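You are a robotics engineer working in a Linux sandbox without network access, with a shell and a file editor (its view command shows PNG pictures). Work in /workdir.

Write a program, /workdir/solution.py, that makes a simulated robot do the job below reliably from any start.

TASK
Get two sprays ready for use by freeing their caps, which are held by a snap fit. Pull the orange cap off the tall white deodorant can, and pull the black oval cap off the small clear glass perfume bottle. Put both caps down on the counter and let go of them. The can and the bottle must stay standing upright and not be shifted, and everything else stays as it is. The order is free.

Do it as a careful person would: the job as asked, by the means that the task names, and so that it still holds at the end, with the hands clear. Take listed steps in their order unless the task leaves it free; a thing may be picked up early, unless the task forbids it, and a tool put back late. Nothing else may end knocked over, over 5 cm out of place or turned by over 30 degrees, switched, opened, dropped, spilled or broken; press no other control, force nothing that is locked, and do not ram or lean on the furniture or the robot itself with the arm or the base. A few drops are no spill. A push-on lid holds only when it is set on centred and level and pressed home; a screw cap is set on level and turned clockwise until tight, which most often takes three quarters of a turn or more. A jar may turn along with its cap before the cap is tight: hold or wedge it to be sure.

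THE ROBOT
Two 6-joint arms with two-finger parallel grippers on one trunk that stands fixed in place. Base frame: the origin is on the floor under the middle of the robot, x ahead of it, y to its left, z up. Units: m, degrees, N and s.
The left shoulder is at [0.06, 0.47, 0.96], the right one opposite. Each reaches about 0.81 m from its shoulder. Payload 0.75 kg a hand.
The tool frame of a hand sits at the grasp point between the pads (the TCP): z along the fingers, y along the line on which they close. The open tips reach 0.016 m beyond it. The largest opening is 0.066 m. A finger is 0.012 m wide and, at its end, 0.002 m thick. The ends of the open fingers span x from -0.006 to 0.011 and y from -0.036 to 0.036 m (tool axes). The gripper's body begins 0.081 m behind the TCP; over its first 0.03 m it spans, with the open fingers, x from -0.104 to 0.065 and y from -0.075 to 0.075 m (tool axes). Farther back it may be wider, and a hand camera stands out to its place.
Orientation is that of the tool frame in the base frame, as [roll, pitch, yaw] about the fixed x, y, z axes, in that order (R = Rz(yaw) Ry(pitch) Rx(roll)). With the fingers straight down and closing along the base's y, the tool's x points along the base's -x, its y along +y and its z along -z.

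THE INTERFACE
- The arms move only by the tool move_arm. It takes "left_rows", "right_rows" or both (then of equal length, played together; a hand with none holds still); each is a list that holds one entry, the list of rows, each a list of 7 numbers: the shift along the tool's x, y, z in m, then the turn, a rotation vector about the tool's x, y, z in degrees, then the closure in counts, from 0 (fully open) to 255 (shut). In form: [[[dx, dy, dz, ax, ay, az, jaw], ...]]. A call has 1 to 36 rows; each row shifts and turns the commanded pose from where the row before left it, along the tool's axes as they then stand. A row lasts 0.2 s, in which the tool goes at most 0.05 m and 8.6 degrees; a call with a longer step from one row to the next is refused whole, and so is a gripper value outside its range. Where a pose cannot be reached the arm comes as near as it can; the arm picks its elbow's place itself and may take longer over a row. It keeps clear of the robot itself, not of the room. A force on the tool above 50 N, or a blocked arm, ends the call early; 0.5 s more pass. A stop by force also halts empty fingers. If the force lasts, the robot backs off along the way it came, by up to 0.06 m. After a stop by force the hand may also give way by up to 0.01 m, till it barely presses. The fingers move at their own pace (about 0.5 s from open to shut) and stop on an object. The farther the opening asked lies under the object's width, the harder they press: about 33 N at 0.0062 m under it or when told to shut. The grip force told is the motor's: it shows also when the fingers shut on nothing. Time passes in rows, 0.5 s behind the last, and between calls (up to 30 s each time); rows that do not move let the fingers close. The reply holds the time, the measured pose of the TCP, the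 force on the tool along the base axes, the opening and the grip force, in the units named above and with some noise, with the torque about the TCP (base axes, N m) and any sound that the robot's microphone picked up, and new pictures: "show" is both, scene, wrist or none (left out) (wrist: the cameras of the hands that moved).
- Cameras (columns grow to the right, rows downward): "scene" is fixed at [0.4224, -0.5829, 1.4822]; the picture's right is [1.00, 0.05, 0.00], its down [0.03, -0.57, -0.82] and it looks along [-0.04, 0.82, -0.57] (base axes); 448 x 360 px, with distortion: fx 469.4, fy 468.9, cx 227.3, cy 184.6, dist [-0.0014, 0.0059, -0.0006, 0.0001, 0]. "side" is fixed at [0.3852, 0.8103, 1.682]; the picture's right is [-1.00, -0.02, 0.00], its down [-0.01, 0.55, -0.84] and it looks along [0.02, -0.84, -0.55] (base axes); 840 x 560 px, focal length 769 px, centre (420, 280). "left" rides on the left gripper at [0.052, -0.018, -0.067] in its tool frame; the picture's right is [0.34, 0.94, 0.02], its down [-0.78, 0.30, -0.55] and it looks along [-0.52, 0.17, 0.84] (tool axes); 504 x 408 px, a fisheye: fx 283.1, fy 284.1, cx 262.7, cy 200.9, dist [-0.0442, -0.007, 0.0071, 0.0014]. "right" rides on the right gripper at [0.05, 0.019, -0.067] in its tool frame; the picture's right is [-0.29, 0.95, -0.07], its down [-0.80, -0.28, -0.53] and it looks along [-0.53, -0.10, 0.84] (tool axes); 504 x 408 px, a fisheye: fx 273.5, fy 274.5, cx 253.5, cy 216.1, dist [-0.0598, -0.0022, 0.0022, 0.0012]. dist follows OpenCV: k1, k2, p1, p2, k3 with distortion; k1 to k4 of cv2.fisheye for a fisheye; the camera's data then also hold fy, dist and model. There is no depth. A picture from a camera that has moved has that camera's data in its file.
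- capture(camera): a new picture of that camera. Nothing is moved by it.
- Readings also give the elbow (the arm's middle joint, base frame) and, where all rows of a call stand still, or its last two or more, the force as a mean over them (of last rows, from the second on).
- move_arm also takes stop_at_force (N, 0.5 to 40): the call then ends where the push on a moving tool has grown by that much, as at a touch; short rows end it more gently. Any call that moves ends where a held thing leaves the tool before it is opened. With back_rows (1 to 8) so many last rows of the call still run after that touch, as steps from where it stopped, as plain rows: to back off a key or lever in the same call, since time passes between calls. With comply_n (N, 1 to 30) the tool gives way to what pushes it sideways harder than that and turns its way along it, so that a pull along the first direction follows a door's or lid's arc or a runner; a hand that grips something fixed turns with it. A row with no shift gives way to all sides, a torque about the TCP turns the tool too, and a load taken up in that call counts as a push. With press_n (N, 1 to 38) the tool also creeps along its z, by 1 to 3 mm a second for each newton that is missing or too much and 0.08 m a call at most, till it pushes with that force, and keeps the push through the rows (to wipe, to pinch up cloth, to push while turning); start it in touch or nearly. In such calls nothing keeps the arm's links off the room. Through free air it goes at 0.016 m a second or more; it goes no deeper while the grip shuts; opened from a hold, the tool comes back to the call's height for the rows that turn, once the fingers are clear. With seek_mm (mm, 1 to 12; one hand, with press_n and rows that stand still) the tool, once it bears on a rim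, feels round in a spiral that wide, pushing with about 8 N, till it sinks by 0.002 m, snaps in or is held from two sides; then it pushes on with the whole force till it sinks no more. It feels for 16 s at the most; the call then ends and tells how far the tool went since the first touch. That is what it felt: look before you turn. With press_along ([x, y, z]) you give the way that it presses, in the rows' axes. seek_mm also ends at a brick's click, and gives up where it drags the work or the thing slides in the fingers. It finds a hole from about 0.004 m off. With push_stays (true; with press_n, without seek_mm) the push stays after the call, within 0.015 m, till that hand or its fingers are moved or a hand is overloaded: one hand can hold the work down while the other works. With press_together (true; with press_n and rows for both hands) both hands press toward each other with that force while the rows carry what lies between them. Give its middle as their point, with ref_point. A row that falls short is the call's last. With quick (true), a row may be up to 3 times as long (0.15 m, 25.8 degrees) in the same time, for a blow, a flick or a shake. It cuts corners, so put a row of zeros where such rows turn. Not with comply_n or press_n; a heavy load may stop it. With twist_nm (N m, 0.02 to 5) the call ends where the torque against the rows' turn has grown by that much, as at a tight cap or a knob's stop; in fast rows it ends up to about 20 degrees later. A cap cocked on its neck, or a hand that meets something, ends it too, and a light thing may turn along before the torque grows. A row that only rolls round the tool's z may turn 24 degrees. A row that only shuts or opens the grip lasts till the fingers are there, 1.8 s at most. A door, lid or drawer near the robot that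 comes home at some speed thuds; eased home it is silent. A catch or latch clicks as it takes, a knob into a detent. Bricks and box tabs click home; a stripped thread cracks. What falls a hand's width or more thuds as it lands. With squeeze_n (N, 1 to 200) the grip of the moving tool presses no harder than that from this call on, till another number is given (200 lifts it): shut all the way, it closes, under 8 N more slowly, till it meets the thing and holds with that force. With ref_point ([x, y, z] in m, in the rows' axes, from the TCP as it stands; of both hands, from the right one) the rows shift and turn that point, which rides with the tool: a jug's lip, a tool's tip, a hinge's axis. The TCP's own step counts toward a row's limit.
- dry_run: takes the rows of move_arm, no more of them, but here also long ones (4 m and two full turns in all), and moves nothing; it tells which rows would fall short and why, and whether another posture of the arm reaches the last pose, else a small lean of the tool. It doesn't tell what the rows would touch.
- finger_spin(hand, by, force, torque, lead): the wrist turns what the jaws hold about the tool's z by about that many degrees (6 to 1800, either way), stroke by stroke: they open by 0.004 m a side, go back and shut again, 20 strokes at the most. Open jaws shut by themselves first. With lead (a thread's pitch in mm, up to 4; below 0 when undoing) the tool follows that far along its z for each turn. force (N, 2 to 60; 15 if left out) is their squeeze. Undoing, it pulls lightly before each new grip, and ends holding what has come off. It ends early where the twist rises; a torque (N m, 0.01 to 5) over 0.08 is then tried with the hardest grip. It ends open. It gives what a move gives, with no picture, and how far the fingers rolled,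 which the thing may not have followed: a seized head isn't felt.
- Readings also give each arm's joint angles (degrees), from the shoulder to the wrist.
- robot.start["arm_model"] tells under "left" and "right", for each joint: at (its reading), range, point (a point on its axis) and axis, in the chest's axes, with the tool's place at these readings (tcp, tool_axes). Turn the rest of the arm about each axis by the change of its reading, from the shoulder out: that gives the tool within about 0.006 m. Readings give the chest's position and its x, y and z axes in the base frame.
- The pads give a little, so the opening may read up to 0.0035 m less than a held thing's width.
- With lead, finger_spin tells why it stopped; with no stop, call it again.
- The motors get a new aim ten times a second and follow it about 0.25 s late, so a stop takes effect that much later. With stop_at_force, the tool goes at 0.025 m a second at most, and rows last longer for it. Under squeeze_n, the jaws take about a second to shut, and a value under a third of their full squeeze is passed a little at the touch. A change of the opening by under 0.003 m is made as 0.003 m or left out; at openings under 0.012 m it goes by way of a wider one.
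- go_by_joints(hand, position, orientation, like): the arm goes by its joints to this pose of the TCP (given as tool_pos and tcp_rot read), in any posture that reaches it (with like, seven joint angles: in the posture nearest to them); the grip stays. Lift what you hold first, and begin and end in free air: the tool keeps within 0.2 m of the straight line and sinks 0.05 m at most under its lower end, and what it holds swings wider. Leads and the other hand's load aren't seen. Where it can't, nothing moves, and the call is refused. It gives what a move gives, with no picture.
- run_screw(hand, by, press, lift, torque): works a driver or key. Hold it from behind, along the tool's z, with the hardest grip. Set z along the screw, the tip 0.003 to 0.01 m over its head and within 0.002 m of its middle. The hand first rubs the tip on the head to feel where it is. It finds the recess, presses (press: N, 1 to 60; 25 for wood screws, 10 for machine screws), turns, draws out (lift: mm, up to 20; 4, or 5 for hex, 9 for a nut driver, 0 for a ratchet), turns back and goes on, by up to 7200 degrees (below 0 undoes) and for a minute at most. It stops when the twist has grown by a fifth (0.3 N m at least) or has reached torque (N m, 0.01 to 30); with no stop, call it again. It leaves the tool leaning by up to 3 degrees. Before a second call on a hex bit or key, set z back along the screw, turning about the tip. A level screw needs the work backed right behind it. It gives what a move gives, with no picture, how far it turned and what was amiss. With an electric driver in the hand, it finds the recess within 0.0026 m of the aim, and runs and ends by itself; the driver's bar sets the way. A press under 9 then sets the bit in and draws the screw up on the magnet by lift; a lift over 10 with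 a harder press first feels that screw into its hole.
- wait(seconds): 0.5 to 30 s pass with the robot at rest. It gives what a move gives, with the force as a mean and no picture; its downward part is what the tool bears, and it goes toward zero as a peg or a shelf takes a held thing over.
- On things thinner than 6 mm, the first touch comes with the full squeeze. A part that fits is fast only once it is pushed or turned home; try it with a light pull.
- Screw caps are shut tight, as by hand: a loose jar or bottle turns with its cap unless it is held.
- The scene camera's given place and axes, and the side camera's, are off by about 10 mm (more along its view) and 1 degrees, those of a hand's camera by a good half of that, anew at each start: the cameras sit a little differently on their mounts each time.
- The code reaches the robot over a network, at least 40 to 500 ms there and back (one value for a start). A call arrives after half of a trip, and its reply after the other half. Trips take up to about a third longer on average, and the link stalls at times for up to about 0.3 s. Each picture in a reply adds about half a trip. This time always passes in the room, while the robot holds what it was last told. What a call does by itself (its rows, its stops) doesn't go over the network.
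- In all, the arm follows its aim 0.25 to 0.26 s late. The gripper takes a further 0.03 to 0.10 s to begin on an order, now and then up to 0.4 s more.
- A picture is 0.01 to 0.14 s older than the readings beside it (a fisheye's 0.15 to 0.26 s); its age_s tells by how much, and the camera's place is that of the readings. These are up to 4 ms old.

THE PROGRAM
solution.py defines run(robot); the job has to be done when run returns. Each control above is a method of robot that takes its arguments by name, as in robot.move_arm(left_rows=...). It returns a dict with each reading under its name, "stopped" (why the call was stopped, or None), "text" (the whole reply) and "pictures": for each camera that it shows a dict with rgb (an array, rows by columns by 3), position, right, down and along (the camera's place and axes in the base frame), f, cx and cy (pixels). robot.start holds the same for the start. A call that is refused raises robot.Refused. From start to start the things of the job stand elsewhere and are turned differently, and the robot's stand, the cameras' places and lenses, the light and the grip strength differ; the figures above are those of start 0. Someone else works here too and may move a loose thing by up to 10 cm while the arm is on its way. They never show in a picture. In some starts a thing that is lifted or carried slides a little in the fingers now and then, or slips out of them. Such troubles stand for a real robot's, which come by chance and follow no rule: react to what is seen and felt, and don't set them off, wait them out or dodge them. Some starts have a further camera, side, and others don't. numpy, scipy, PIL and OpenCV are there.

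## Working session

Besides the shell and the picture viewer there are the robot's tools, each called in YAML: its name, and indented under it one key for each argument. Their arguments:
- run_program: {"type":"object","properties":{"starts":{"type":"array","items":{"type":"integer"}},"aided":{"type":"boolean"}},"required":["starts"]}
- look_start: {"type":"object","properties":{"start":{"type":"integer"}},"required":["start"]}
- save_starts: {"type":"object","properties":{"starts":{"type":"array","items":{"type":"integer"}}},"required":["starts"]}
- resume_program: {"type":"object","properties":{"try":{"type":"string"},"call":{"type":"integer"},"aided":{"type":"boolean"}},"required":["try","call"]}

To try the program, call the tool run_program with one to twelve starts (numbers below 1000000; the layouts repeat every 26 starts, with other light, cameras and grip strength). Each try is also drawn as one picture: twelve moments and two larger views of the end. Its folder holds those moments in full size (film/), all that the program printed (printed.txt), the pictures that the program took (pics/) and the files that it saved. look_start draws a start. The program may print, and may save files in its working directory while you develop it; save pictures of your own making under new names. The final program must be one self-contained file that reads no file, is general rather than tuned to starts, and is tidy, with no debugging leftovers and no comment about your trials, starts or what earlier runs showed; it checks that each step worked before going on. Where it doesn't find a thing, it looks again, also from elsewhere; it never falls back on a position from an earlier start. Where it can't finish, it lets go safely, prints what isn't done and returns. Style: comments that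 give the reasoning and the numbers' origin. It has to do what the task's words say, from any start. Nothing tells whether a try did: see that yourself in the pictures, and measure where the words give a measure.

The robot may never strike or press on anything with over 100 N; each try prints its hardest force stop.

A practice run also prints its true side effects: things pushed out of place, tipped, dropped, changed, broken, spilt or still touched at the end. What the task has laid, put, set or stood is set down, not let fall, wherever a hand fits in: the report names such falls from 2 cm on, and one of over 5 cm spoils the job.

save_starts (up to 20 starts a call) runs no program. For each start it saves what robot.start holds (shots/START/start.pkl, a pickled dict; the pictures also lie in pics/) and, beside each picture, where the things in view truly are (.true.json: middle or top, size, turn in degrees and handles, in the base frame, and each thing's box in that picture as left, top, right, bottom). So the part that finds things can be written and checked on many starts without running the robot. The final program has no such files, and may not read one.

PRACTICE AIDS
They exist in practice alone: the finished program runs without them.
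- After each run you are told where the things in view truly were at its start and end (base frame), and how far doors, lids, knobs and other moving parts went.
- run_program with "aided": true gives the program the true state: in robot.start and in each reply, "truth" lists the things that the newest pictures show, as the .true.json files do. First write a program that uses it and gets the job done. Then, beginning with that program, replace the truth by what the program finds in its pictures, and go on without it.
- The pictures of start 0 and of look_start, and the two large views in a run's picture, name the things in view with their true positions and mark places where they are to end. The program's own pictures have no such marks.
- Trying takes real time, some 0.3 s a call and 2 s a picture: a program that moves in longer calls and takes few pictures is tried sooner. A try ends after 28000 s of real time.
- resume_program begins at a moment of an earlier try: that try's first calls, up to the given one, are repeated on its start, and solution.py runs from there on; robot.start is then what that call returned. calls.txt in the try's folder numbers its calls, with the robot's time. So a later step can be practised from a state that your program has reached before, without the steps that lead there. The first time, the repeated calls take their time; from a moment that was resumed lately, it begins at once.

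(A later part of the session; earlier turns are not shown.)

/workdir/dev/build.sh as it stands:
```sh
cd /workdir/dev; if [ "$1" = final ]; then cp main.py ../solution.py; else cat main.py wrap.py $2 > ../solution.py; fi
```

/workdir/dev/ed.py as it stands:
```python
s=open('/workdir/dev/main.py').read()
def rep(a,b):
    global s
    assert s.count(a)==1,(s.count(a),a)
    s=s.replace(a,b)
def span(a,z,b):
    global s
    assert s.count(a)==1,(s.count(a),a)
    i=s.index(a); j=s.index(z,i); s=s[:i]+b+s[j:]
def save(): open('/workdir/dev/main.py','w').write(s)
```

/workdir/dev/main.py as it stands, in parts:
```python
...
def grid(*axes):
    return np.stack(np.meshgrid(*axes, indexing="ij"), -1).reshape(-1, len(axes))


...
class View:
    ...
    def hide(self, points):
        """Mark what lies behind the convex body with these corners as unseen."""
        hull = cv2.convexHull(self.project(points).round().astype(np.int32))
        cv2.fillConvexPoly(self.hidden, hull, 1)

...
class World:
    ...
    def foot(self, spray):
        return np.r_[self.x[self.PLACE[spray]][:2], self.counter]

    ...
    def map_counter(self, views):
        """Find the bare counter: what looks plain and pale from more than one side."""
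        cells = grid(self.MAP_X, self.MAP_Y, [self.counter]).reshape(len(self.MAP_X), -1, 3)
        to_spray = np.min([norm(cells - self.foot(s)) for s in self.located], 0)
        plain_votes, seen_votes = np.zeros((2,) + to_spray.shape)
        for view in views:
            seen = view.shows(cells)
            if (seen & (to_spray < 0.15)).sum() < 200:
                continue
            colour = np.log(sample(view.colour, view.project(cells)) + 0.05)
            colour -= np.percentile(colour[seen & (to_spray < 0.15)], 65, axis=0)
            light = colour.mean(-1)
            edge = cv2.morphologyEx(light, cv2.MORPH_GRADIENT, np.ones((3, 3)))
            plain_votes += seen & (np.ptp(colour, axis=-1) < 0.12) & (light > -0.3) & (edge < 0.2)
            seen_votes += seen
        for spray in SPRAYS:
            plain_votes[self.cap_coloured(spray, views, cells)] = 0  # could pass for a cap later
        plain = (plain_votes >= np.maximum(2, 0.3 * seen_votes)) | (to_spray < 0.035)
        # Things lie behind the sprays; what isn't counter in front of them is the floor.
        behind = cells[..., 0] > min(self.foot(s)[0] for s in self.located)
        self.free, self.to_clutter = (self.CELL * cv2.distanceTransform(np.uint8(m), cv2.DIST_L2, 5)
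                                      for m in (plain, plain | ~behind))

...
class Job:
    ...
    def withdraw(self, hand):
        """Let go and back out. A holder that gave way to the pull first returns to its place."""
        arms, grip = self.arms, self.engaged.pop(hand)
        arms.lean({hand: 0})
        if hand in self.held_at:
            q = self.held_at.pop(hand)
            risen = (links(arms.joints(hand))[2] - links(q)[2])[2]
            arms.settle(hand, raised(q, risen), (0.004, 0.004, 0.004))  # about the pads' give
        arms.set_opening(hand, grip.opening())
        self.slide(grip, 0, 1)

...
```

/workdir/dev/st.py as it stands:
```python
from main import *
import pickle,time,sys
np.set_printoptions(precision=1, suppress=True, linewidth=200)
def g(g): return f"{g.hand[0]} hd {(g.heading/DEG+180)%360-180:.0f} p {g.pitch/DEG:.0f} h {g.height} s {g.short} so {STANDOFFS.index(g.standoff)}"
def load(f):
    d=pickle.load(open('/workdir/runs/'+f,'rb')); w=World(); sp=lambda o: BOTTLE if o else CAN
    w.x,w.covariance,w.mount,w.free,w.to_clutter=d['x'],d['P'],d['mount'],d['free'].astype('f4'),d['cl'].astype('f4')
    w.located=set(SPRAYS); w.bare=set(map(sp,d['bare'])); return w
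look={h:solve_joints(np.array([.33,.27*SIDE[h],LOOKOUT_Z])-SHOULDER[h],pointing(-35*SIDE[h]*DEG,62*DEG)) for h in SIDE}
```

View /workdir/runs/061_start3055/film.png

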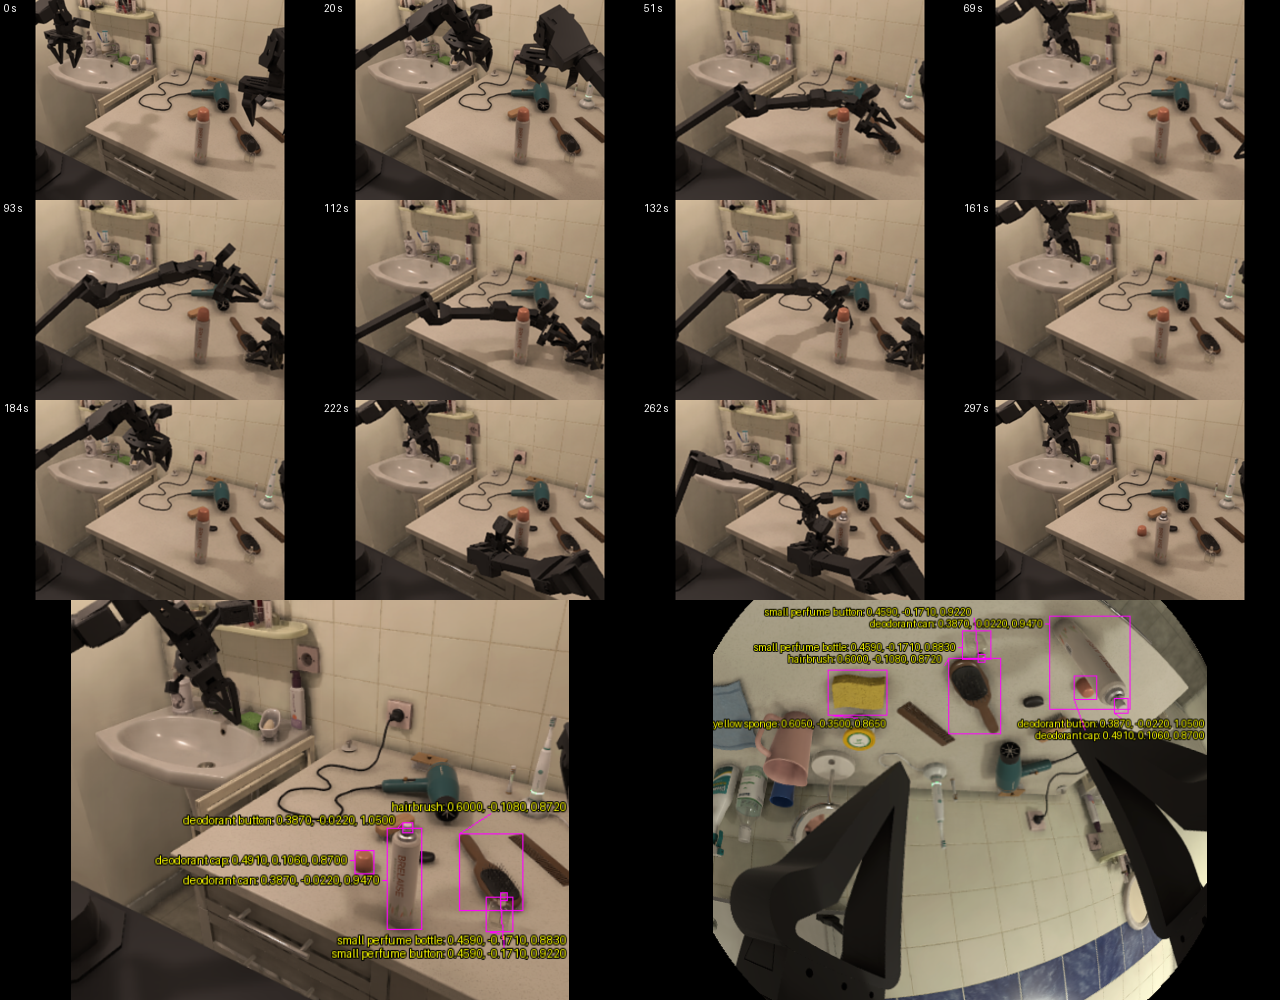

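View /workdir/runs/061_start3071/film.png

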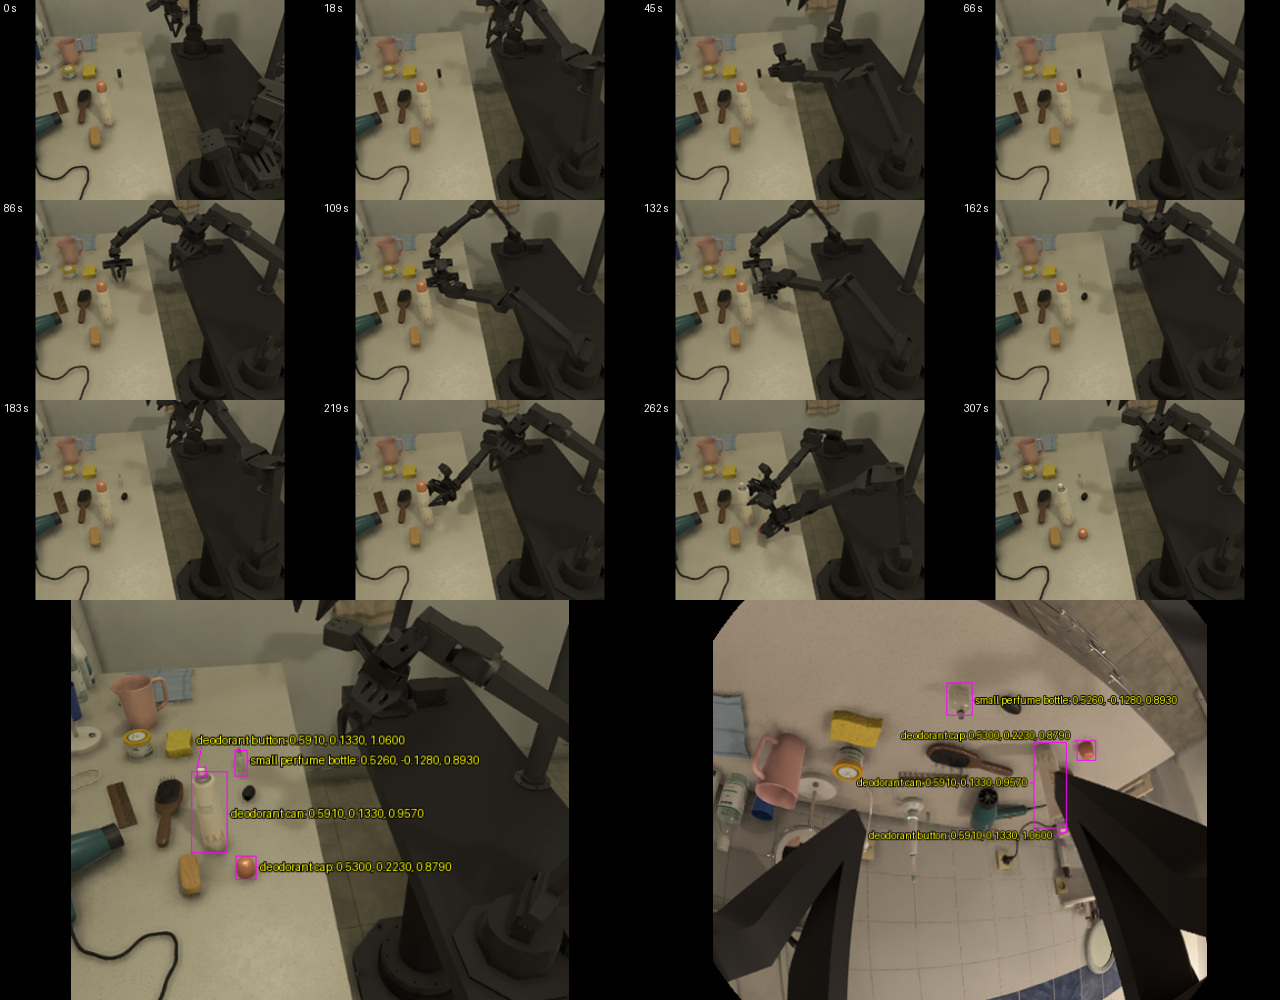

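```bash
cd /workdir; ls runs/061_start3058 runs/061_start3058/pics | head -70; cat dev/t6.py; for d in runs/061* runs/059*; do echo -n "${d##*start} "; grep -A1 " put " $d/dbg.txt | grep -v put | grep -o "settle [a-z]* [0-9.]* \[[^]]*\] \[[^]]*\]" | tr '\n' ' '; echo; done
```

```text
runs/061_start3058:
calls.txt
dbg.txt
film
film.png
log.pkl
pics
printed.txt
solution.py
state105.pkl
state12.pkl
state155.pkl
state36.pkl
state45.pkl
state77.pkl
state95.pkl

runs/061_start3058/pics:
000_left.json
000_left.png
000_right.json
000_right.png
000_scene.json
000_scene.png
000_side.json
000_side.png
006_left.json
006_left.png
007_right.json
007_right.png
011_scene.json
011_scene.png
012_right.json
012_right.png
013_left.json
013_left.png
014_side.json
014_side.png
018_left.json
018_left.png
019_right.json
019_right.png
022_left.json
022_left.png
023_right.json
023_right.png
025_left.json
025_left.png
028_left.json
028_left.png
033_left.json
033_left.png
034_right.json
034_right.png
037_right.json
037_right.png
040_right.json
040_right.png
049_left.json
049_left.png
089_left.json
089_left.png
090_right.json
090_right.png
094_scene.json
094_scene.png
095_right.json
095_right.png
096_left.json
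096_left.png
from st import *
import types,glob,re,os,copy
from multiprocessing import Pool
def one(d):
    t=open(d+'/dbg.txt').read(); L=pickle.load(open(d+'/log.pkl','rb')); name=os.path.basename(d)
    sv=[int(x) for x in re.findall(r'#(\d+) survey',t)]; puts=[(int(a),np.array(b.split(),float)/1e3) for a,b in re.findall(r'#(\d+) put \[([^\]]*)\]',t)]
    o=[name]
    for prev,n in zip(sv,sv[1:]):
        took=[int(x) for x in re.findall(r'#(\d+) took',t) if prev<int(x)<n]
        if not took: continue
        w=load(f'{name}/state{took[-1]}.pkl'); sp=CAN if BOTTLE in w.bare else BOTTLE
        J=Job(types.SimpleNamespace(start=L[0][2])); J.world=load(f'{name}/state{prev}.pkl'); V=[]
        for k in range(max([0]+[int(x) for x in re.findall(r'#(\d+) took',t) if int(x)<prev]),prev+1):
            if L[k][0]=='capture':
                J.robot.capture=lambda camera: L[k][2]; V.append(J.view(L[k][1]['camera']))
            else: J.arms.reply=L[k][2]
        J.world.map_counter(V); o.append(round(float((J.world.free>.06).sum()/(w.free>.06).sum()),2)); w.free=J.world.free
        J.world=w; V=[]
        for k in range(took[-1],n+1):
            if L[k][0]=='capture':
                J.robot.capture=lambda camera: L[k][2]; V.append(J.view(L[k][1]['camera']))
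            else: J.arms.reply=L[k][2]
        p=[b for a,b in puts if prev<a<n]; r=[]
        for vs in (V[:2],V):
            w.laid={sp:p[0]} if p else {}
            r.append(w.find_loose_cap(sp,vs)); e=w.laid.get(sp)
            if sp is BOTTLE:
                w.laid={}; 
                if w.find_loose_cap(CAN,vs): r.append(('FALSE orange',w.laid[CAN]*1e3))
                if p and e is not None:
                    f=w.free.copy(); w.free=np.where(norm(grid(w.MAP_X,w.MAP_Y)-e[:2]).reshape(f.shape)<.06,0,f); w.laid={}
                    if w.find_loose_cap(sp,vs): r.append(('FALSE black',w.laid[sp]*1e3))
                    w.free=f
        o.append((sp.name[:4],bool(p),r))
    return o
if __name__=='__main__':
    for o in Pool(6).imap(one,sorted(sum([glob.glob('/workdir/runs/'+p) for p in sys.argv[1:]],[]))): print(*o)
3030 settle right 0.06 [-0.1  0.2 -0. ] [-0.1 -0.4  0.3] settle right 0.34 [ 1.3 -0.6 -0. ] [-0.3 -0.8  0. ] 
3036 settle right 0.21 [ 0.5 -0.8 -0. ] [-0.2 -0.2 -0. ] settle left 0.47 [ 2.2  0.9 -0. ] [ 0.5 -0.7  0.3] 
3041 settle right 0.39 [ 0.7 -1.4 -0. ] [-0.6 -0.1  0.2] settle right 0.19 [0.8 0.  0.1] [-0.3  0.9  0.2] 
3047 settle right 0.30 [-0.7 -1.  -0. ] [-0.6 -0.5  0.6] settle right 0.79 [-0.6  3.2  0.1] [0.3 1.3 0.5] 
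3050 settle right 0.14 [ 0.1 -0.6 -0. ] [-0.5 -0.3  0.2] settle right 0.05 [-0.  -0.3 -0. ] [-0.1 -0.5  0.3] 
3055 settle right 0.22 [-0.3 -0.9 -0. ] [-0.4 -0.1  0.2] settle right 0.33 [ 1.2 -0.6  0. ] [ 0.3  0.8 -0.3] 
3058 settle right 0.38 [ 0.2 -1.5 -0. ] [-0.7 -0.5  0.3] settle right 0.45 [-1.8 -0.9 -0. ] [ 0.4  0.6 -0.3] 
3060 settle left 0.15 [0.7 0.4 0.1] [ 0.1 -0.2 -0.1] settle left 0.12 [ 0.1 -0.5 -0. ] [ 0.6 -0.2 -0. ] 
3062 settle right 0.07 [-0.1 -0.3 -0. ] [-0.1 -0.2  0.2] settle left 0.97 [3.9 2.9 0. ] [ 1.3 -1.3 -0.3] 
3064 settle right 0.42 [ 0.7 -1.6 -0. ] [-0.2 -0.4  0.2] settle left 0.19 [0.5 0.6 0. ] [ 0.5 -0.4  0.2] 
3067 settle right 0.15 [-0.6 -0.  -0. ] [-0.3 -0.6  0.5] settle right 0.03 [ 0.1 -0.1 -0. ] [ 0.1 -0.1 -0.1] 
3071 settle right 0.05 [ 0.1 -0.2 -0. ] [-0.2 -0.2  0.2] settle right 0.53 [-0.4 -3.   0. ] [-0.2  0.  -0.2] 
3040 settle left 0.27 [0.6 0.9 0. ] [0.2 0.1 0.3] settle right 0.17 [-0.5 -0.5  0. ] [ 0.1  0.1 -0.6] 
3041 settle right 0.38 [ 0.6  1.5 -0.2] [0.6 1.1 0.3] settle right 0.85 [-0.5 -3.7 -0. ] [ 0.1 -0.6  0.6] 
3042 settle right 0.13 [ 0.5  0.1 -0. ] [ 0.  -0.5  0.1] settle left 0.36 [ 1.4 -0.5  0. ] [ 0.6 -0.   0.3] 
3043 settle right 0.10 [-0.1 -0.4 -0. ] [-0.1 -0.   0. ] settle left 0.03 [ 0.1 -0.  -0. ] [-0.   0.1  0.2] 
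3044 settle right 0.51 [-0.5 -2.1 -0. ] [-0.7 -0.1  0.2] settle left 0.81 [3.  1.3 0.1] [ 0.2 -0.1  0.5] 
3045 settle right 0.23 [-0.1  0.9 -0. ] [ 0.1 -0.5  0.2] settle right 0.59 [ 2.1 -1.  -0. ] [-0.4  0.3  0. ] 
3046 settle right 0.52 [ 1.5 -1.8  0. ] [-0.6 -0.4  0.3] settle right 0.19 [ 0.8  0.3 -0. ] [0.1 0.1 0.2] 
3047 settle right 0.48 [-1.  -1.7  0. ] [-0.6 -0.2  0.4] settle right 0.96 [-4.3  1.   0. ] [ 0.1 -0.4  1.2] 
3048 settle right 0.22 [-0.9 -0.5 -0. ] [-0.5  0.2  0.2] settle right 0.32 [ 1.1 -1.3 -0. ] [ 0.3  0.5 -0.3] 
3049 settle right 0.24 [-1.  -0.1 -0. ] [-0.3 -0.   0.3] settle left 0.27 [0.9 0.6 0. ] [ 0.  -0.9 -0.1] 
3050 settle left 0.21 [ 1.  -0.3 -0. ] [ 0.   0.1 -0.2] 
3051 settle right 0.17 [ 0.7 -0.4 -0. ] [-0.2 -0.3  0.1] settle right 0.47 [ 0.5 -0.1 -1.9] [-0.4  0.  -0.5] 
```

```bash
cd /workdir/dev; python3 t6.py '061_start3058' '061_start3062'; python3 - <<'E'
from ed import *
rep('''        cells = grid(self.MAP_X, self.MAP_Y, [self.counter])
        # A cap that was laid''','''        cells = grid(self.MAP_X, self.MAP_Y, [self.counter])
        for view, other in itertools.product(views, self.located):
            sides = -other.radius, other.radius
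            view.hide(self.foot(other) + grid(sides, sides, (0, other.bare_top)))
        # A cap that was laid''')
rep("(0.004, 0.004, 0.004))  # about the pads' give","(0.0025, 0.0025, 0.004))  # about the pads' give")
save()
E
awk 'length>100' main.py;  OMP_NUM_THREADS=1 timeout 550 python3 t6.py '061*' '052_start3036' '059_start3050'
```

```text
061_start3058 1.02 ('perf', True, [True, True]) 1.0 ('deod', True, [False, False])
061_start3062 0.93 ('perf', True, [False, True]) 1.01 ('deod', True, [True, True])
052_start3036 0.9 ('perf', False, [False, False]) 1.0 ('deod', True, [True, True])
059_start3050 1.0 ('perf', False, [True, True]) 1.0 ('deod', True, [False, True])
061_start3030 0.9 ('perf', True, [True, True]) 1.0 ('deod', False, [False, False]) 1.0 ('deod', True, [True, True])
061_start3036 0.98 ('perf', True, [False, True]) 1.01 ('deod', True, [True, True])
061_start3041 1.01 ('perf', True, [True, True]) 1.0 ('deod', True, [False, True])
061_start3047 0.94 ('perf', True, [True, True]) 1.0 ('deod', False, [False, False]) 1.02 ('deod', True, [False, True])
061_start3050 1.0 ('perf', True, [False, True]) 1.01 ('deod', True, [False, True])
061_start3055 1.02 ('perf', True, [True, True]) 1.0 ('deod', True, [True, True])
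061_start3058 1.02 ('perf', True, [True, True]) 1.0 ('deod', True, [False, True])
061_start3060 1.05 ('perf', True, [True, True]) 0.93 ('deod', True, [True, True])
061_start3062 0.93 ('perf', True, [False, True]) 1.01 ('deod', True, [False, False])
061_start3064 0.93 ('perf', True, [True, True]) 1.0 ('deod', True, [False, False])
061_start3067 0.92 ('perf', True, [True, True]) 1.0 ('deod', True, [False, True])
061_start3071 0.89 ('perf', True, [True, True]) 1.0 ('deod', True, [True, True])
```

```bash
cd /workdir/dev; python3 - <<'E'
from ed import *
rep('''        cells = grid(self.MAP_X, self.MAP_Y, [self.counter])
        for view, other in itertools.product(views, self.located):
            sides = -other.radius, other.radius
            view.hide(self.foot(other) + grid(sides, sides, (0, other.bare_top)))
''','''        for view, standing in itertools.product(views, self.located):  # a spray may hide the cap
            sides = -standing.radius, standing.radius
            view.hide(self.foot(standing) + grid(sides, sides, (0, standing.bare_top)))
        cells = grid(self.MAP_X, self.MAP_Y, [self.counter])
''')
save()
E
awk 'length>100' main.py; cp main.py main_v9.py; sh build.sh final; sed -n 1255,1420p ../solution.py
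```

```text
    def withdraw(self, hand):
        """Let go and back out. A holder that gave way to the pull first returns to its place."""
        arms, grip = self.arms, self.engaged.pop(hand)
        arms.lean({hand: 0})
        if hand in self.held_at:
            q = self.held_at.pop(hand)
            risen = (links(arms.joints(hand))[2] - links(q)[2])[2]
            arms.settle(hand, raised(q, risen), (0.0025, 0.0025, 0.004))  # about the pads' give
        arms.set_opening(hand, grip.opening())
        self.slide(grip, 0, 1)

    # -- the steps

    def popped(self, spray):
        """Whether the cap has popped, be it only from the squeeze, and not snapped home again."""
        sounds = " ".join(self.heard[spray])
        return sounds.rfind("pop") > sounds.rfind("snap")

    def pull(self, grip):
        """Pull harder and harder until the cap pops; gives how far the pads slid up it."""
        arms, puller, holder = self.arms, grip.hand, OTHER[grip.hand]
        # Canted pads bite better on the round cap's taper; the oval one has straight faces.
        # After each vain pull, they are canted sooner and the other way.
        vain = self.pulls[grip.spray]
        lever = 0 if grip.spray.oval else SIDE[puller] * (-1) ** vain
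        self.pulls[grip.spray] += 1
        gripped = {h: arms.joints(h) for h in SIDE}
        widths = {h: arms.opening(h) for h in SIDE}
        height = arms.pose(puller)[0][2]
        arms.relax(puller)
        slid, force = 0.0, FIRST_PULL
        for step in range(PULL_STEPS):
            push = np.clip(0.6 * force + 3, *PUSHES)  # the holder's friction does the rest
            tcp, axes = arms.command_for(puller, raised(gripped[puller], slid), force)
            cant = lever * np.clip(2 * step + 4 * vain - 4, 0, 12) * DEG * np.cross(axes[:, 1], UP)
            arms.send({holder: [arms.command_for(holder, gripped[holder], -push)],
                       puller: [(tcp, rotmat(cant) @ axes)]})
            if self.popped(grip.spray):
                break
            # Pads that slide mostly catch again. Stop before they can reach the cap's dome,
            # some 16 mm above the lowest grip: from there they would fly off.
            slip = arms.pose(puller)[0][2] - height - slid
            slid += slip
            if (grip.height + slid + slip > max(grip.spray.pull_heights) + 0.016
                    or any(arms.opening(h) < widths[h] - 0.0035 for h in SIDE)):
                break
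            force += PULL_RISE * (slip < 0.002)
        arms.lean({holder: -PUSHES[0], puller: 0})
        if not self.popped(grip.spray):
            raise Setback(f"the cap of the {grip.spray.name} has not popped; "
                          f"the fingers slid by {slid:.3f} m")
        return slid

    def lift(self, grip):
        """Raise the loose cap until it is well over the spray button, which it would drag along."""
        world, arms, hand = self.world, self.arms, grip.hand
        start, rise = arms.joints(hand), 0.0
        goal = world.counter + grip.height + grip.spray.lift
        for _ in range(4):
            tcp, axes = world.tool(hand, arms.joints(hand))
            missing = goal - (tcp + grip.short * axes[:, 2])[2]
            if missing < 0.004:
                return
            rise += missing
            arms.follow(hand, [raised(start, rise)], pace=0.008)
        raise Setback(f"the {hand} hand does not get the cap clear of the {grip.spray.name}")

    def put_down(self, hand):
        """Lift the loose cap, set it on a bare patch of counter near by, and let go."""
        world, arms, grip = self.world, self.arms, self.carried[hand]
        spray, width = grip.spray, arms.opening(hand)
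        if width < 0.008:  # half of the slimmer cap
            del self.carried[hand]
            raise Setback(f"the cap of the {spray.name} has slipped out of the fingers")
        if spray.oval and width > min(spray.cap_widths) + 0.002:
            # Held hard by its rounded edges, a cap that slipped would shoot off the counter.
            arms.set_opening(hand, 0, squeeze_n=8)
        self.lift(grip)
        q, ways = arms.joints(hand), list(landings(grip))
        plan = plan_put_down(world, hand, q, self.arm_balls(OTHER[hand]), width, ways)
        if not plan:
            # The next try starts with the cap and the hand's camera clear above the can.
            below = world.counter + CAN.bare_top + 0.06 - world.tool(hand, q)[0][2]
            self.travel(hand, raised(q, max(0, below)))
            raise Setback(f"the {hand} hand has no level way to a bare patch of counter")
        spot, axes, way = plan
        # The last stretch is upright, so that every joint has taken up its friction the right way.
        way += [world.joints(hand, spot + height * UP, axes) for height in (0.05, 0.02)]
        arms.follow(hand, way, pace=0.02)
        # The force reading is too rough for a touch: the counter is where the hand stops sinking.
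        ground = arms.pose(hand)[0][2] - 0.02
        for rest in np.arange(0.012, -0.035, -0.003):
            arms.send({hand: [arms.command_for(hand, world.joints(hand, spot + rest * UP, axes))]})
            if arms.pose(hand)[0][2] - ground - rest > 0.003 + max(rest, 0) / 2:
                break
        arms.lean({hand: 0})  # else the hand would sink on as it opens
        arms.set_opening(hand, width + 0.005)  # by a hair first, so that the cap settles
        arms.set_opening(hand, width + 0.025)
        del self.carried[hand]
        world.laid[spray] = spot
        arms.follow(hand, [world.joints(hand, spot + 0.03 * (UP - axes[:, 2]), axes)], pace=0.012)

    def uncap(self, spray):
        """Hold the spray with one hand, and pull its cap loose with the other."""
        world = self.world
        if spray not in world.located:
            raise Setback(f"the {spray.name} is not to be seen")
        self.arms.heard = self.heard[spray]
        hold, pull = plan_grips(world, spray)
        if self.pulls[spray] == 2 and not spray.oval:  # a thin cap may bind when squeezed low down
            pull = replace(pull, height=pull.height + 0.008)
        # The puller takes its bearings first: later the dark holder stands behind the cap.
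        self.go_to_lookout(hold.hand)
        pull = self.line_up(pull, hold)
        self.slide(pull, NEAR, 1)
        self.go_to_lookout(pull.hand)
        hold = self.line_up(refine(world, hold, pull), pull)
        self.take(hold, NEAR)
        world.x[world.PLACE[spray]] += 0, 0, hold.twist
        pull.heading -= hold.twist
        hold.heading -= hold.twist
        pull = refine(world, pull, hold)
        self.arms.set_opening(pull.hand, pull.opening())
        self.travel(pull.hand, pull.joints(world, 1), wary=True)
        pull = refine(world, pull, hold)
        self.take(pull, 1)
        slid = self.pull(pull)
        del self.engaged[pull.hand]
        self.carried[pull.hand] = replace(pull, height=pull.height + slid)
        world.bare.add(spray)

    def retire(self, hand):
        """Put down what the hand carries or let go of its spray, and lift it clear."""
        if hand in self.carried:
            self.put_down(hand)
        if hand in self.engaged:
            self.withdraw(hand)
        self.go_to_lookout(hand)

    def clear_hands(self):
        """Retire both hands, the holder last; one that is hemmed in tries again after the other."""
        hands = sorted(SIDE, key=lambda h: h in self.engaged and not self.engaged[h].pulling)
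        for _ in range(2):
            hands = [h for h in hands if not any(self.attempt(self.retire, h) for _ in range(3))]
        return not hands

    def attempt(self, step, *args):
        """Run a step and tell whether it worked. A fit with nothing to go by raises ValueError."""
        try:
            step(*args)
        except (Setback, self.robot.Refused, ValueError) as trouble:
            print(f"Setback: {trouble}.")
            return False
        return True

    def run(self):
        for hand in SIDE:
            view = View(self.robot.start["pictures"][hand])
            self.world.mount[hand] = fit_mount(view, *self.arms.pose(hand))
        self.attempt(self.survey)
        for spray in SPRAYS * TRIES:
            if spray in self.world.bare:
                continue
            self.attempt(self.uncap, spray)
            if not self.clear_hands():
```

run_program:
  starts: [3072,3073,3074,3075,3076,3077,3078,3079,3080,3081,3082,3083]

```text
start 3072: the program ran to its end; ended at 282 s after 146 calls; force stops 0; side effects: none; picture: runs/062_start3072/film.png
truly, at the start (base frame, m): deodorant can middle [0.396, 0.1, 0.95], turned 1.0 degrees; small perfume bottle middle [0.467, -0.119, 0.887], turned -77.0 degrees; deodorant cap middle [0.396, 0.1, 1.052], turned 1.0 degrees; black perfume cap middle [0.467, -0.119, 0.934], turned -77.0 degrees
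truly, at the end (base frame, m): deodorant can middle [0.396, 0.099, 0.95], turned 2.0 degrees; small perfume bottle middle [0.47, -0.119, 0.887], turned -76.0 degrees; deodorant button middle [0.396, 0.099, 1.053], slid to -0.0 (shut 0.0, open 0.003); small perfume button middle [0.47, -0.119, 0.925], slid to -0.0 (shut 0.0, open 0.003); deodorant cap middle [0.459, 0.238, 0.873], turned -6.0 degrees; black perfume cap middle [0.577, 0.086, 0.864], turned -128.0 degrees
truly, parts that move: left vanity cupboard door turns from 0 (shut) to 108 (open) degrees: 0 at the start, 0 to 0 on the way, 0 at the end; toothbrush button slides from 0 (shut) to 2 (open) mm: -0 at the start, -0 to -0 on the way, -0 at the end; top vanity drawer slides from 0 (shut) to 575 (open) mm: 0 at the start, 0 to 0 on the way, 0 at the end; second vanity drawer slides from 0 (shut) to 575 (open) mm: 0 at the start, 0 to 0 on the way, 0 at the end; small perfume button slides from 0 (shut) to 3 (open) mm: -0 at the start, -0 to -0 on the way, -0 at the end; deodorant button slides from 0 (shut) to 3 (open) mm: -0 at the start, -0 to -0 on the way, -0 at the end

start 3073: the program ran to its end; ended at 368 s after 183 calls; force stops 0; side effects: none; picture: runs/062_start3073/film.png
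truly, at the start (base frame, m): deodorant can middle [0.456, 0.146, 0.958], turned 153.0 degrees; small perfume bottle middle [0.466, -0.186, 0.894], turned -103.0 degrees; black perfume cap middle [0.466, -0.186, 0.941], turned -103.0 degrees; deodorant cap middle [0.456, 0.146, 1.06], turned 153.0 degrees
truly, at the end (base frame, m): deodorant can middle [0.456, 0.146, 0.958], turned 154.0 degrees; small perfume bottle middle [0.468, -0.187, 0.894], turned -103.0 degrees; deodorant button middle [0.456, 0.146, 1.061], slid to -0.0 (shut 0.0, open 0.003); small perfume button middle [0.468, -0.187, 0.933], slid to -0.0 (shut 0.0, open 0.003); deodorant cap middle [0.484, 0.289, 0.881], turned 153.0 degrees; black perfume cap middle [0.442, -0.082, 0.872], turned -144.0 degrees
truly, parts that move: top vanity drawer slides from 0 (shut) to 575 (open) mm: 0 at the start, 0 to 0 on the way, 0 at the end; left vanity cupboard door turns from 0 (shut) to 108 (open) degrees: 0 at the start, 0 to 0 on the way, 0 at the end; toothbrush button slides from 0 (shut) to 2 (open) mm: -0 at the start, -0 to -0 on the way, -0 at the end; second vanity drawer slides from 0 (shut) to 575 (open) mm: 0 at the start, 0 to 0 on the way, 0 at the end; deodorant button slides from 0 (shut) to 3 (open) mm: -0 at the start, -0 to -0 on the way, -0 at the end; small perfume button slides from 0 (shut) to 3 (open) mm: -0 at the start, -0 to -0 on the way, -0 at the end
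Setback: the left hand does not get to its place at the perfume bottle.

start 3074: the program ran to its end; ended at 276 s after 126 calls; force stops 0; side effects: none; picture: runs/062_start3074/film.png
truly, at the start (base frame, m): deodorant can middle [0.347, 0.103, 0.949], turned 171.0 degrees; small perfume bottle middle [0.48, -0.094, 0.886], turned -91.0 degrees; deodorant cap middle [0.347, 0.103, 1.052], turned 171.0 degrees; black perfume cap middle [0.48, -0.094, 0.933], turned -91.0 degrees; hairbrush middle [0.603, 0.033, 0.875], turned -126.0 degrees
truly, at the end (base frame, m): deodorant can middle [0.347, 0.102, 0.95], turned 172.0 degrees; small perfume bottle middle [0.482, -0.095, 0.886], turned -91.0 degrees; deodorant button middle [0.347, 0.102, 1.053], slid to -0.0 (shut 0.0, open 0.003); deodorant cap middle [0.455, 0.23, 0.872], turned -157.0 degrees; small perfume button middle [0.482, -0.095, 0.924], slid to -0.0 (shut 0.0, open 0.003); black perfume cap middle [0.494, 0.116, 0.864], turned 49.0 degrees; nail brush middle [0.573, 0.3, 0.872], turned -103.0 degrees
truly, parts that move: mirror light button slides from 0 (shut) to 3 (open) mm: -0 at the start, -0 to -0 on the way, -0 at the end; left vanity cupboard door turns from 0 (shut) to 108 (open) degrees: 0 at the start, 0 to 0 on the way, 0 at the end; top vanity drawer slides from 0 (shut) to 575 (open) mm: 0 at the start, 0 to 0 on the way, 0 at the end; toothbrush button slides from 0 (shut) to 2 (open) mm: -0 at the start, -0 to -0 on the way, -0 at the end; small perfume button slides from 0 (shut) to 3 (open) mm: -0 at the start, -0 to -0 on the way, -0 at the end; second vanity drawer slides from 0 (shut) to 575 (open) mm: 0 at the start, 0 to 0 on the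 way, 0 at the end; third vanity drawer slides from 0 (shut) to 575 (open) mm: 0 at the start, 0 to 0 on the way, 0 at the end; deodorant button slides from 0 (shut) to 3 (open) mm: -0 at the start, -0 to -0 on the way, -0 at the end

start 3075: the program ran to its end; ended at 422 s after 225 calls; force stops 0; side effects: none; picture: runs/062_start3075/film.png
truly, at the start (base frame, m): deodorant can middle [0.349, 0.05, 0.945], turned -149.0 degrees; small perfume bottle middle [0.461, -0.136, 0.882], turned -92.0 degrees; deodorant cap middle [0.349, 0.05, 1.047], turned -149.0 degrees; black perfume cap middle [0.461, -0.136, 0.929], turned -92.0 degrees; yellow sponge middle [0.639, -0.265, 0.864]
truly, at the end (base frame, m): deodorant can middle [0.35, 0.048, 0.945], turned -150.0 degrees; small perfume bottle middle [0.463, -0.138, 0.882], turned -91.0 degrees; deodorant button middle [0.35, 0.048, 1.048], slid to -0.0 (shut 0.0, open 0.003); small perfume button middle [0.463, -0.138, 0.92], slid to -0.0 (shut 0.0, open 0.003); deodorant cap middle [0.489, 0.131, 0.868], turned -141.0 degrees; black perfume cap middle [0.503, -0.035, 0.873], turned -89.0 degrees
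truly, parts that move: toothbrush button slides from 0 (shut) to 2 (open) mm: -0 at the start, -0 to -0 on the way, -0 at the end; left vanity cupboard door turns from 0 (shut) to 108 (open) degrees: 0 at the start, 0 to 0 on the way, 0 at the end; mirror light button slides from 0 (shut) to 3 (open) mm: -0 at the start, -0 to -0 on the way, -0 at the end; small perfume button slides from 0 (shut) to 3 (open) mm: -0 at the start, -0 to -0 on the way, -0 at the end; top vanity drawer slides from 0 (shut) to 575 (open) mm: 0 at the start, 0 to 0 on the way, 0 at the end; second vanity drawer slides from 0 (shut) to 575 (open) mm: 0 at the start, 0 to 0 on the way, 0 at the end; deodorant button slides from 0 (shut) to 3 (open) mm: -0 at the start, -0 to -0 on the way, -0 at the end
Setback: the cap of the deodorant can has not popped; the fingers slid by 0.011 m.
Setback: the cap of the deodorant can has not popped; the fingers slid by 0.015 m.

start 3076: the program ran to its end; ended at 298 s after 126 calls; force stops 0; side effects: none; picture: runs/062_start3076/film.png
truly, at the start (base frame, m): deodorant can middle [0.389, -0.004, 0.964], turned 67.0 degrees; small perfume bottle middle [0.458, -0.192, 0.9], turned -97.0 degrees; deodorant cap middle [0.389, -0.004, 1.066], turned 67.0 degrees; black perfume cap middle [0.458, -0.192, 0.947], turned -97.0 degrees; hairbrush middle [0.615, -0.129, 0.889], turned -38.0 degrees
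truly, at the end (base frame, m): deodorant can middle [0.389, -0.004, 0.964], turned 66.0 degrees; small perfume bottle middle [0.458, -0.193, 0.9], turned -98.0 degrees; deodorant button middle [0.389, -0.004, 1.067], slid to -0.0 (shut 0.0, open 0.003); small perfume button middle [0.458, -0.193, 0.939], slid to -0.0 (shut 0.0, open 0.003); black perfume cap middle [0.361, -0.176, 0.892], turned -102.0 degrees; deodorant cap middle [0.43, -0.299, 0.887], turned 65.0 degrees; yellow sponge middle [0.602, -0.38, 0.883]
truly, parts that move: toothbrush button slides from 0 (shut) to 2 (open) mm: -0 at the start, -0 to -0 on the way, -0 at the end; mirror light button slides from 0 (shut) to 3 (open) mm: -0 at the start, -0 to -0 on the way, -0 at the end; left vanity cupboard door turns from 0 (shut) to 108 (open) degrees: 0 at the start, 0 to 0 on the way, 0 at the end; top vanity drawer slides from 0 (shut) to 575 (open) mm: 0 at the start, 0 to 0 on the way, 0 at the end; small perfume button slides from 0 (shut) to 3 (open) mm: -0 at the start, -0 to -0 on the way, -0 at the end; second vanity drawer slides from 0 (shut) to 575 (open) mm: 0 at the start, 0 to 0 on the way, 0 at the end; deodorant button slides from 0 (shut) to 3 (open) mm: -0 at the start, -0 to -0 on the way, -0 at the end

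start 3077: the program ran to its end; ended at 253 s after 122 calls; force stops 0; side effects: none; picture: runs/062_start3077/film.png
truly, at the start (base frame, m): deodorant can middle [0.373, 0.188, 0.955], turned -163.0 degrees; small perfume bottle middle [0.44, -0.059, 0.892], turned -77.0 degrees; deodorant cap middle [0.373, 0.188, 1.057], turned -163.0 degrees; black perfume cap middle [0.44, -0.059, 0.939], turned -77.0 degrees; nail brush middle [0.586, 0.236, 0.877], turned -128.0 degrees
truly, at the end (base frame, m): deodorant can middle [0.373, 0.188, 0.955], turned -163.0 degrees; small perfume bottle middle [0.441, -0.06, 0.892], turned -77.0 degrees; deodorant button middle [0.373, 0.188, 1.058], slid to -0.0 (shut 0.0, open 0.003); deodorant cap middle [0.501, 0.308, 0.878], turned -162.0 degrees; small perfume button middle [0.441, -0.06, 0.93], slid to -0.0 (shut 0.0, open 0.003); nail brush middle [0.586, 0.236, 0.877], turned -128.0 degrees; black perfume cap middle [0.377, 0.011, 0.883], turned -56.0 degrees; yellow sponge middle [0.605, -0.246, 0.874]
truly, parts that move: toothbrush button slides from 0 (shut) to 2 (open) mm: -0 at the start, -0 to -0 on the way, -0 at the end; left vanity cupboard door turns from 0 (shut) to 108 (open) degrees: 0 at the start, 0 to 0 on the way, 0 at the end; top vanity drawer slides from 0 (shut) to 575 (open) mm: 0 at the start, 0 to 0 on the way, 0 at the end; small perfume button slides from 0 (shut) to 3 (open) mm: -0 at the start, -0 to -0 on the way, -0 at the end; second vanity drawer slides from 0 (shut) to 575 (open) mm: 0 at the start, 0 to 0 on the way, 0 at the end; third vanity drawer slides from 0 (shut) to 575 (open) mm: 0 at the start, 0 to 0 on the way, 0 at the end; deodorant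 button slides from 0 (shut) to 3 (open) mm: -0 at the start, -0 to -0 on the way, -0 at the end

start 3078: the program ran to its end; ended at 274 s after 133 calls; force stops 0; side effects: none; picture: runs/062_start3078/film.png
truly, at the start (base frame, m): deodorant can middle [0.477, -0.009, 0.955], turned 6.0 degrees; small perfume bottle middle [0.436, -0.124, 0.892], turned -108.0 degrees; black perfume cap middle [0.436, -0.124, 0.939], turned -108.0 degrees; deodorant cap middle [0.477, -0.009, 1.057], turned 6.0 degrees; hairbrush middle [0.576, -0.128, 0.881], turned -88.0 degrees; yellow sponge middle [0.584, -0.322, 0.874]
truly, at the end (base frame, m): deodorant can middle [0.476, -0.007, 0.955], turned 6.0 degrees; small perfume bottle middle [0.437, -0.124, 0.892], turned -108.0 degrees; black perfume cap middle [0.366, -0.244, 0.883], turned -110.0 degrees; small perfume button middle [0.437, -0.124, 0.93], slid to -0.0 (shut 0.0, open 0.003); deodorant button middle [0.476, -0.007, 1.058], slid to -0.0 (shut 0.0, open 0.003); deodorant cap middle [0.378, 0.03, 0.878], turned 6.0 degrees; yellow sponge middle [0.584, -0.322, 0.874]; nail brush middle [0.604, 0.208, 0.878], turned -123.0 degrees; hairbrush middle [0.576, -0.128, 0.881], turned -88.0 degrees
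truly, parts that move: toothbrush button slides from 0 (shut) to 2 (open) mm: -0 at the start, -0 to -0 on the way, -0 at the end; left vanity cupboard door turns from 0 (shut) to 108 (open) degrees: 0 at the start, 0 to 0 on the way, 0 at the end; top vanity drawer slides from 0 (shut) to 575 (open) mm: 0 at the start, 0 to 0 on the way, 0 at the end; small perfume button slides from 0 (shut) to 3 (open) mm: -0 at the start, -0 to -0 on the way, -0 at the end; second vanity drawer slides from 0 (shut) to 575 (open) mm: 0 at the start, 0 to 0 on the way, 0 at the end; deodorant button slides from 0 (shut) to 3 (open) mm: -0 at the start, -0 to -0 on the way, -0 at the end

start 3079: the program ran to its end; ended at 235 s after 129 calls; force stops 0; side effects: none; picture: runs/062_start3079/film.png
truly, at the start (base frame, m): deodorant can middle [0.54, 0.008, 0.957], turned 76.0 degrees; small perfume bottle middle [0.461, -0.129, 0.894], turned -75.0 degrees; deodorant cap middle [0.54, 0.008, 1.059], turned 76.0 degrees; black perfume cap middle [0.461, -0.129, 0.941], turned -75.0 degrees
truly, at the end (base frame, m): deodorant can middle [0.543, 0.008, 0.957], turned 77.0 degrees; small perfume bottle middle [0.464, -0.128, 0.894], turned -75.0 degrees; small perfume button middle [0.464, -0.128, 0.932], slid to -0.0 (shut 0.0, open 0.003); deodorant button middle [0.543, 0.008, 1.06], slid to -0.0 (shut 0.0, open 0.003); deodorant cap middle [0.539, -0.211, 0.88], turned 81.0 degrees; black perfume cap middle [0.444, -0.032, 0.885], turned -65.0 degrees; nail brush middle [0.626, 0.193, 0.88], turned -76.0 degrees
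truly, parts that move: left vanity cupboard door turns from 0 (shut) to 108 (open) degrees: 0 at the start, 0 to 0 on the way, 0 at the end; top vanity drawer slides from 0 (shut) to 575 (open) mm: 0 at the start, 0 to 0 on the way, 0 at the end; small perfume button slides from 0 (shut) to 3 (open) mm: -0 at the start, -0 to -0 on the way, -0 at the end; toothbrush button slides from 0 (shut) to 2 (open) mm: -0 at the start, -0 to -0 on the way, -0 at the end; mirror light button slides from 0 (shut) to 3 (open) mm: -0 at the start, -0 to -0 on the way, -0 at the end; deodorant button slides from 0 (shut) to 3 (open) mm: -0 at the start, -0 to -0 on the way, -0 at the end

start 3080: the program ran to its end; ended at 231 s after 120 calls; force stops 0; side effects: none; picture: runs/062_start3080/film.png
truly, at the start (base frame, m): deodorant can middle [0.484, 0.258, 0.962], turned -142.0 degrees; small perfume bottle middle [0.428, -0.111, 0.898], turned -83.0 degrees; deodorant cap middle [0.484, 0.258, 1.064], turned -142.0 degrees; black perfume cap middle [0.428, -0.111, 0.945], turned -83.0 degrees
truly, at the end (base frame, m): deodorant can middle [0.484, 0.258, 0.962], turned -142.0 degrees; small perfume bottle middle [0.429, -0.112, 0.898], turned -83.0 degrees; deodorant cap middle [0.484, 0.258, 1.064], turned -142.0 degrees; small perfume button middle [0.429, -0.112, 0.937], slid to -0.0 (shut 0.0, open 0.003); black perfume cap middle [0.467, -0.018, 0.89], turned -83.0 degrees; hairbrush middle [0.602, -0.09, 0.887], turned -126.0 degrees; nail brush middle [0.591, 0.267, 0.884], turned -26.0 degrees
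truly, parts that move: toothbrush button slides from 0 (shut) to 2 (open) mm: -0 at the start, -0 to -0 on the way, -0 at the end; left vanity cupboard door turns from 0 (shut) to 108 (open) degrees: 0 at the start, 0 to 0 on the way, 0 at the end; top vanity drawer slides from 0 (shut) to 575 (open) mm: 0 at the start, 0 to 0 on the way, 0 at the end; small perfume button slides from 0 (shut) to 3 (open) mm: -0 at the start, -0 to -0 on the way, -0 at the end
Setback: the two hands cannot both get at the deodorant can where it stands.
Setback: the two hands cannot both get at the deodorant can where it stands.
Setback: the two hands cannot both get at the deodorant can where it stands.
Setback: the two hands cannot both get at the deodorant can where it stands.
Setback: the two hands cannot both get at the deodorant can where it stands.
Not done: the cap is still on the deodorant can.

start 3081: the program ran to its end; ended at 285 s after 138 calls; force stops 0; side effects: none; picture: runs/062_start3081/film.png
truly, at the start (base frame, m): deodorant can middle [0.386, -0.021, 0.947], turned -89.0 degrees; small perfume bottle middle [0.458, -0.171, 0.883], turned -84.0 degrees; deodorant cap middle [0.386, -0.021, 1.049], turned -89.0 degrees; black perfume cap middle [0.458, -0.171, 0.93], turned -84.0 degrees
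truly, at the end (base frame, m): deodorant can middle [0.385, -0.022, 0.947], turned -89.0 degrees; small perfume bottle middle [0.46, -0.171, 0.883], turned -83.0 degrees; deodorant button middle [0.385, -0.022, 1.05], slid to -0.0 (shut 0.0, open 0.003); small perfume button middle [0.46, -0.171, 0.922], slid to -0.0 (shut 0.0, open 0.003); deodorant cap middle [0.508, 0.074, 0.87], turned -89.0 degrees; yellow sponge middle [0.605, -0.35, 0.865]; hairbrush middle [0.6, -0.108, 0.872], turned -140.0 degrees
truly, parts that move: mirror light button slides from 0 (shut) to 3 (open) mm: -0 at the start, -0 to -0 on the way, -0 at the end; left vanity cupboard door turns from 0 (shut) to 108 (open) degrees: 0 at the start, 0 to 0 on the way, 0 at the end; dryer switch slides from 0 (shut) to 16 (open) mm: -0 at the start, -0 to -0 on the way, -0 at the end; small perfume button slides from 0 (shut) to 3 (open) mm: -0 at the start, -0 to -0 on the way, -0 at the end; top vanity drawer slides from 0 (shut) to 575 (open) mm: 0 at the start, 0 to 0 on the way, 0 at the end; second vanity drawer slides from 0 (shut) to 575 (open) mm: 0 at the start, 0 to 0 on the way, 0 at the end; deodorant button slides from 0 (shut) to 3 (open) mm: -0 at the start, -0 to -0 on the way, -0 at the end

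start 3082: the program ran to its end; ended at 335 s after 182 calls; force stops 0; side effects: none; picture: runs/062_start3082/film.png
truly, at the start (base frame, m): deodorant can middle [0.524, 0.12, 0.951], turned 163.0 degrees; small perfume bottle middle [0.477, -0.178, 0.887], turned -85.0 degrees; black perfume cap middle [0.477, -0.178, 0.934], turned -85.0 degrees; deodorant cap middle [0.524, 0.12, 1.053], turned 163.0 degrees
truly, at the end (base frame, m): deodorant can middle [0.527, 0.123, 0.951], turned 163.0 degrees; small perfume bottle middle [0.476, -0.178, 0.887], turned -84.0 degrees; deodorant button middle [0.527, 0.122, 1.054], slid to -0.0 (shut 0.0, open 0.003); small perfume button middle [0.476, -0.178, 0.926], slid to -0.0 (shut 0.0, open 0.003); deodorant cap middle [0.537, 0.232, 0.874], turned 161.0 degrees; black perfume cap middle [0.463, -0.095, 0.865], turned 171.0 degrees
truly, parts that move: top vanity drawer slides from 0 (shut) to 575 (open) mm: 0 at the start, 0 to 0 on the way, 0 at the end; left vanity cupboard door turns from 0 (shut) to 108 (open) degrees: 0 at the start, 0 to 0 on the way, 0 at the end; mirror light button slides from 0 (shut) to 3 (open) mm: -0 at the start, -0 to -0 on the way, -0 at the end; small perfume button slides from 0 (shut) to 3 (open) mm: -0 at the start, -0 to -0 on the way, -0 at the end; dryer switch slides from 0 (shut) to 16 (open) mm: -0 at the start, -0 to -0 on the way, -0 at the end; second vanity drawer slides from 0 (shut) to 575 (open) mm: 0 at the start, 0 to 0 on the way, 0 at the end; third vanity drawer slides from 0 (shut) to 575 (open) mm: 0 at the start, 0 to 0 on the way, 0 at the end; deodorant button slides from 0 (shut) to 3 (open) mm: -0 at the start, -0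 to -0 on the way, -0 at the end
Setback: the cap of the deodorant can has not popped; the fingers slid by 0.012 m.

start 3083: the program ran to its end; ended at 258 s after 141 calls; force stops 0; side effects: none; picture: runs/062_start3083/film.png
truly, at the start (base frame, m): deodorant can middle [0.432, -0.012, 0.951], turned -176.0 degrees; small perfume bottle middle [0.434, -0.094, 0.887], turned -85.0 degrees; deodorant cap middle [0.432, -0.012, 1.053], turned -176.0 degrees; black perfume cap middle [0.434, -0.094, 0.934], turned -85.0 degrees; nail brush middle [0.579, 0.23, 0.873], turned -91.0 degrees; hairbrush middle [0.579, -0.012, 0.876], turned -51.0 degrees
truly, at the end (base frame, m): deodorant can middle [0.432, -0.01, 0.951], turned -176.0 degrees; small perfume bottle middle [0.436, -0.092, 0.887], turned -85.0 degrees; deodorant button middle [0.432, -0.01, 1.054], slid to -0.0 (shut 0.0, open 0.003); deodorant cap middle [0.45, -0.291, 0.874], turned 177.0 degrees; small perfume button middle [0.436, -0.092, 0.926], slid to -0.0 (shut 0.0, open 0.003); black perfume cap middle [0.479, -0.188, 0.879], turned -85.0 degrees; nail brush middle [0.579, 0.23, 0.873], turned -91.0 degrees; yellow sponge middle [0.612, -0.238, 0.869]
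truly, parts that move: mirror light button slides from 0 (shut) to 3 (open) mm: -0 at the start, -0 to -0 on the way, -0 at the end; left vanity cupboard door turns from 0 (shut) to 108 (open) degrees: 0 at the start, 0 to 0 on the way, 0 at the end; toothbrush button slides from 0 (shut) to 2 (open) mm: -0 at the start, -0 to -0 on the way, -0 at the end; make-up mirror head turns from 0 (shut) to 45 (open) degrees: 0 at the start, 0 to 0 on the way, 0 at the end; small perfume button slides from 0 (shut) to 3 (open) mm: -0 at the start, -0 to -0 on the way, -0 at the end; top vanity drawer slides from 0 (shut) to 575 (open) mm: 0 at the start, 0 to 0 on the way, 0 at the end; deodorant button slides from 0 (shut) to 3 (open) mm: -0 at the start, -0 to -0 on the way, -0 at the end
```

```bash
cd /workdir; python3 - <<'E'
from PIL import Image, ImageDraw
import glob
D=sorted(glob.glob('/workdir/runs/062_*'))
out=Image.new('RGB',(4*500,3*400))
for k,d in enumerate(D):
    i=Image.open(sorted(glob.glob(d+'/film/*'))[-1]).convert('RGB'); W,H=i.size
    i=i.crop((W//2-250,0,W//2+250,400)); ImageDraw.Draw(i).text((5,5),d[-4:],fill='yellow'); out.paste(i,((k%4)*500,(k//4)*400))
out.save('/tmp/ends.png')
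E
cmp solution.py dev/main.py && cmp solution.py runs/062_start3083/solution.py && echo same; grep -n -i "open(\|pickle\|truth\|start [0-9]\|trial\|debug" solution.py
```

```text
same
```

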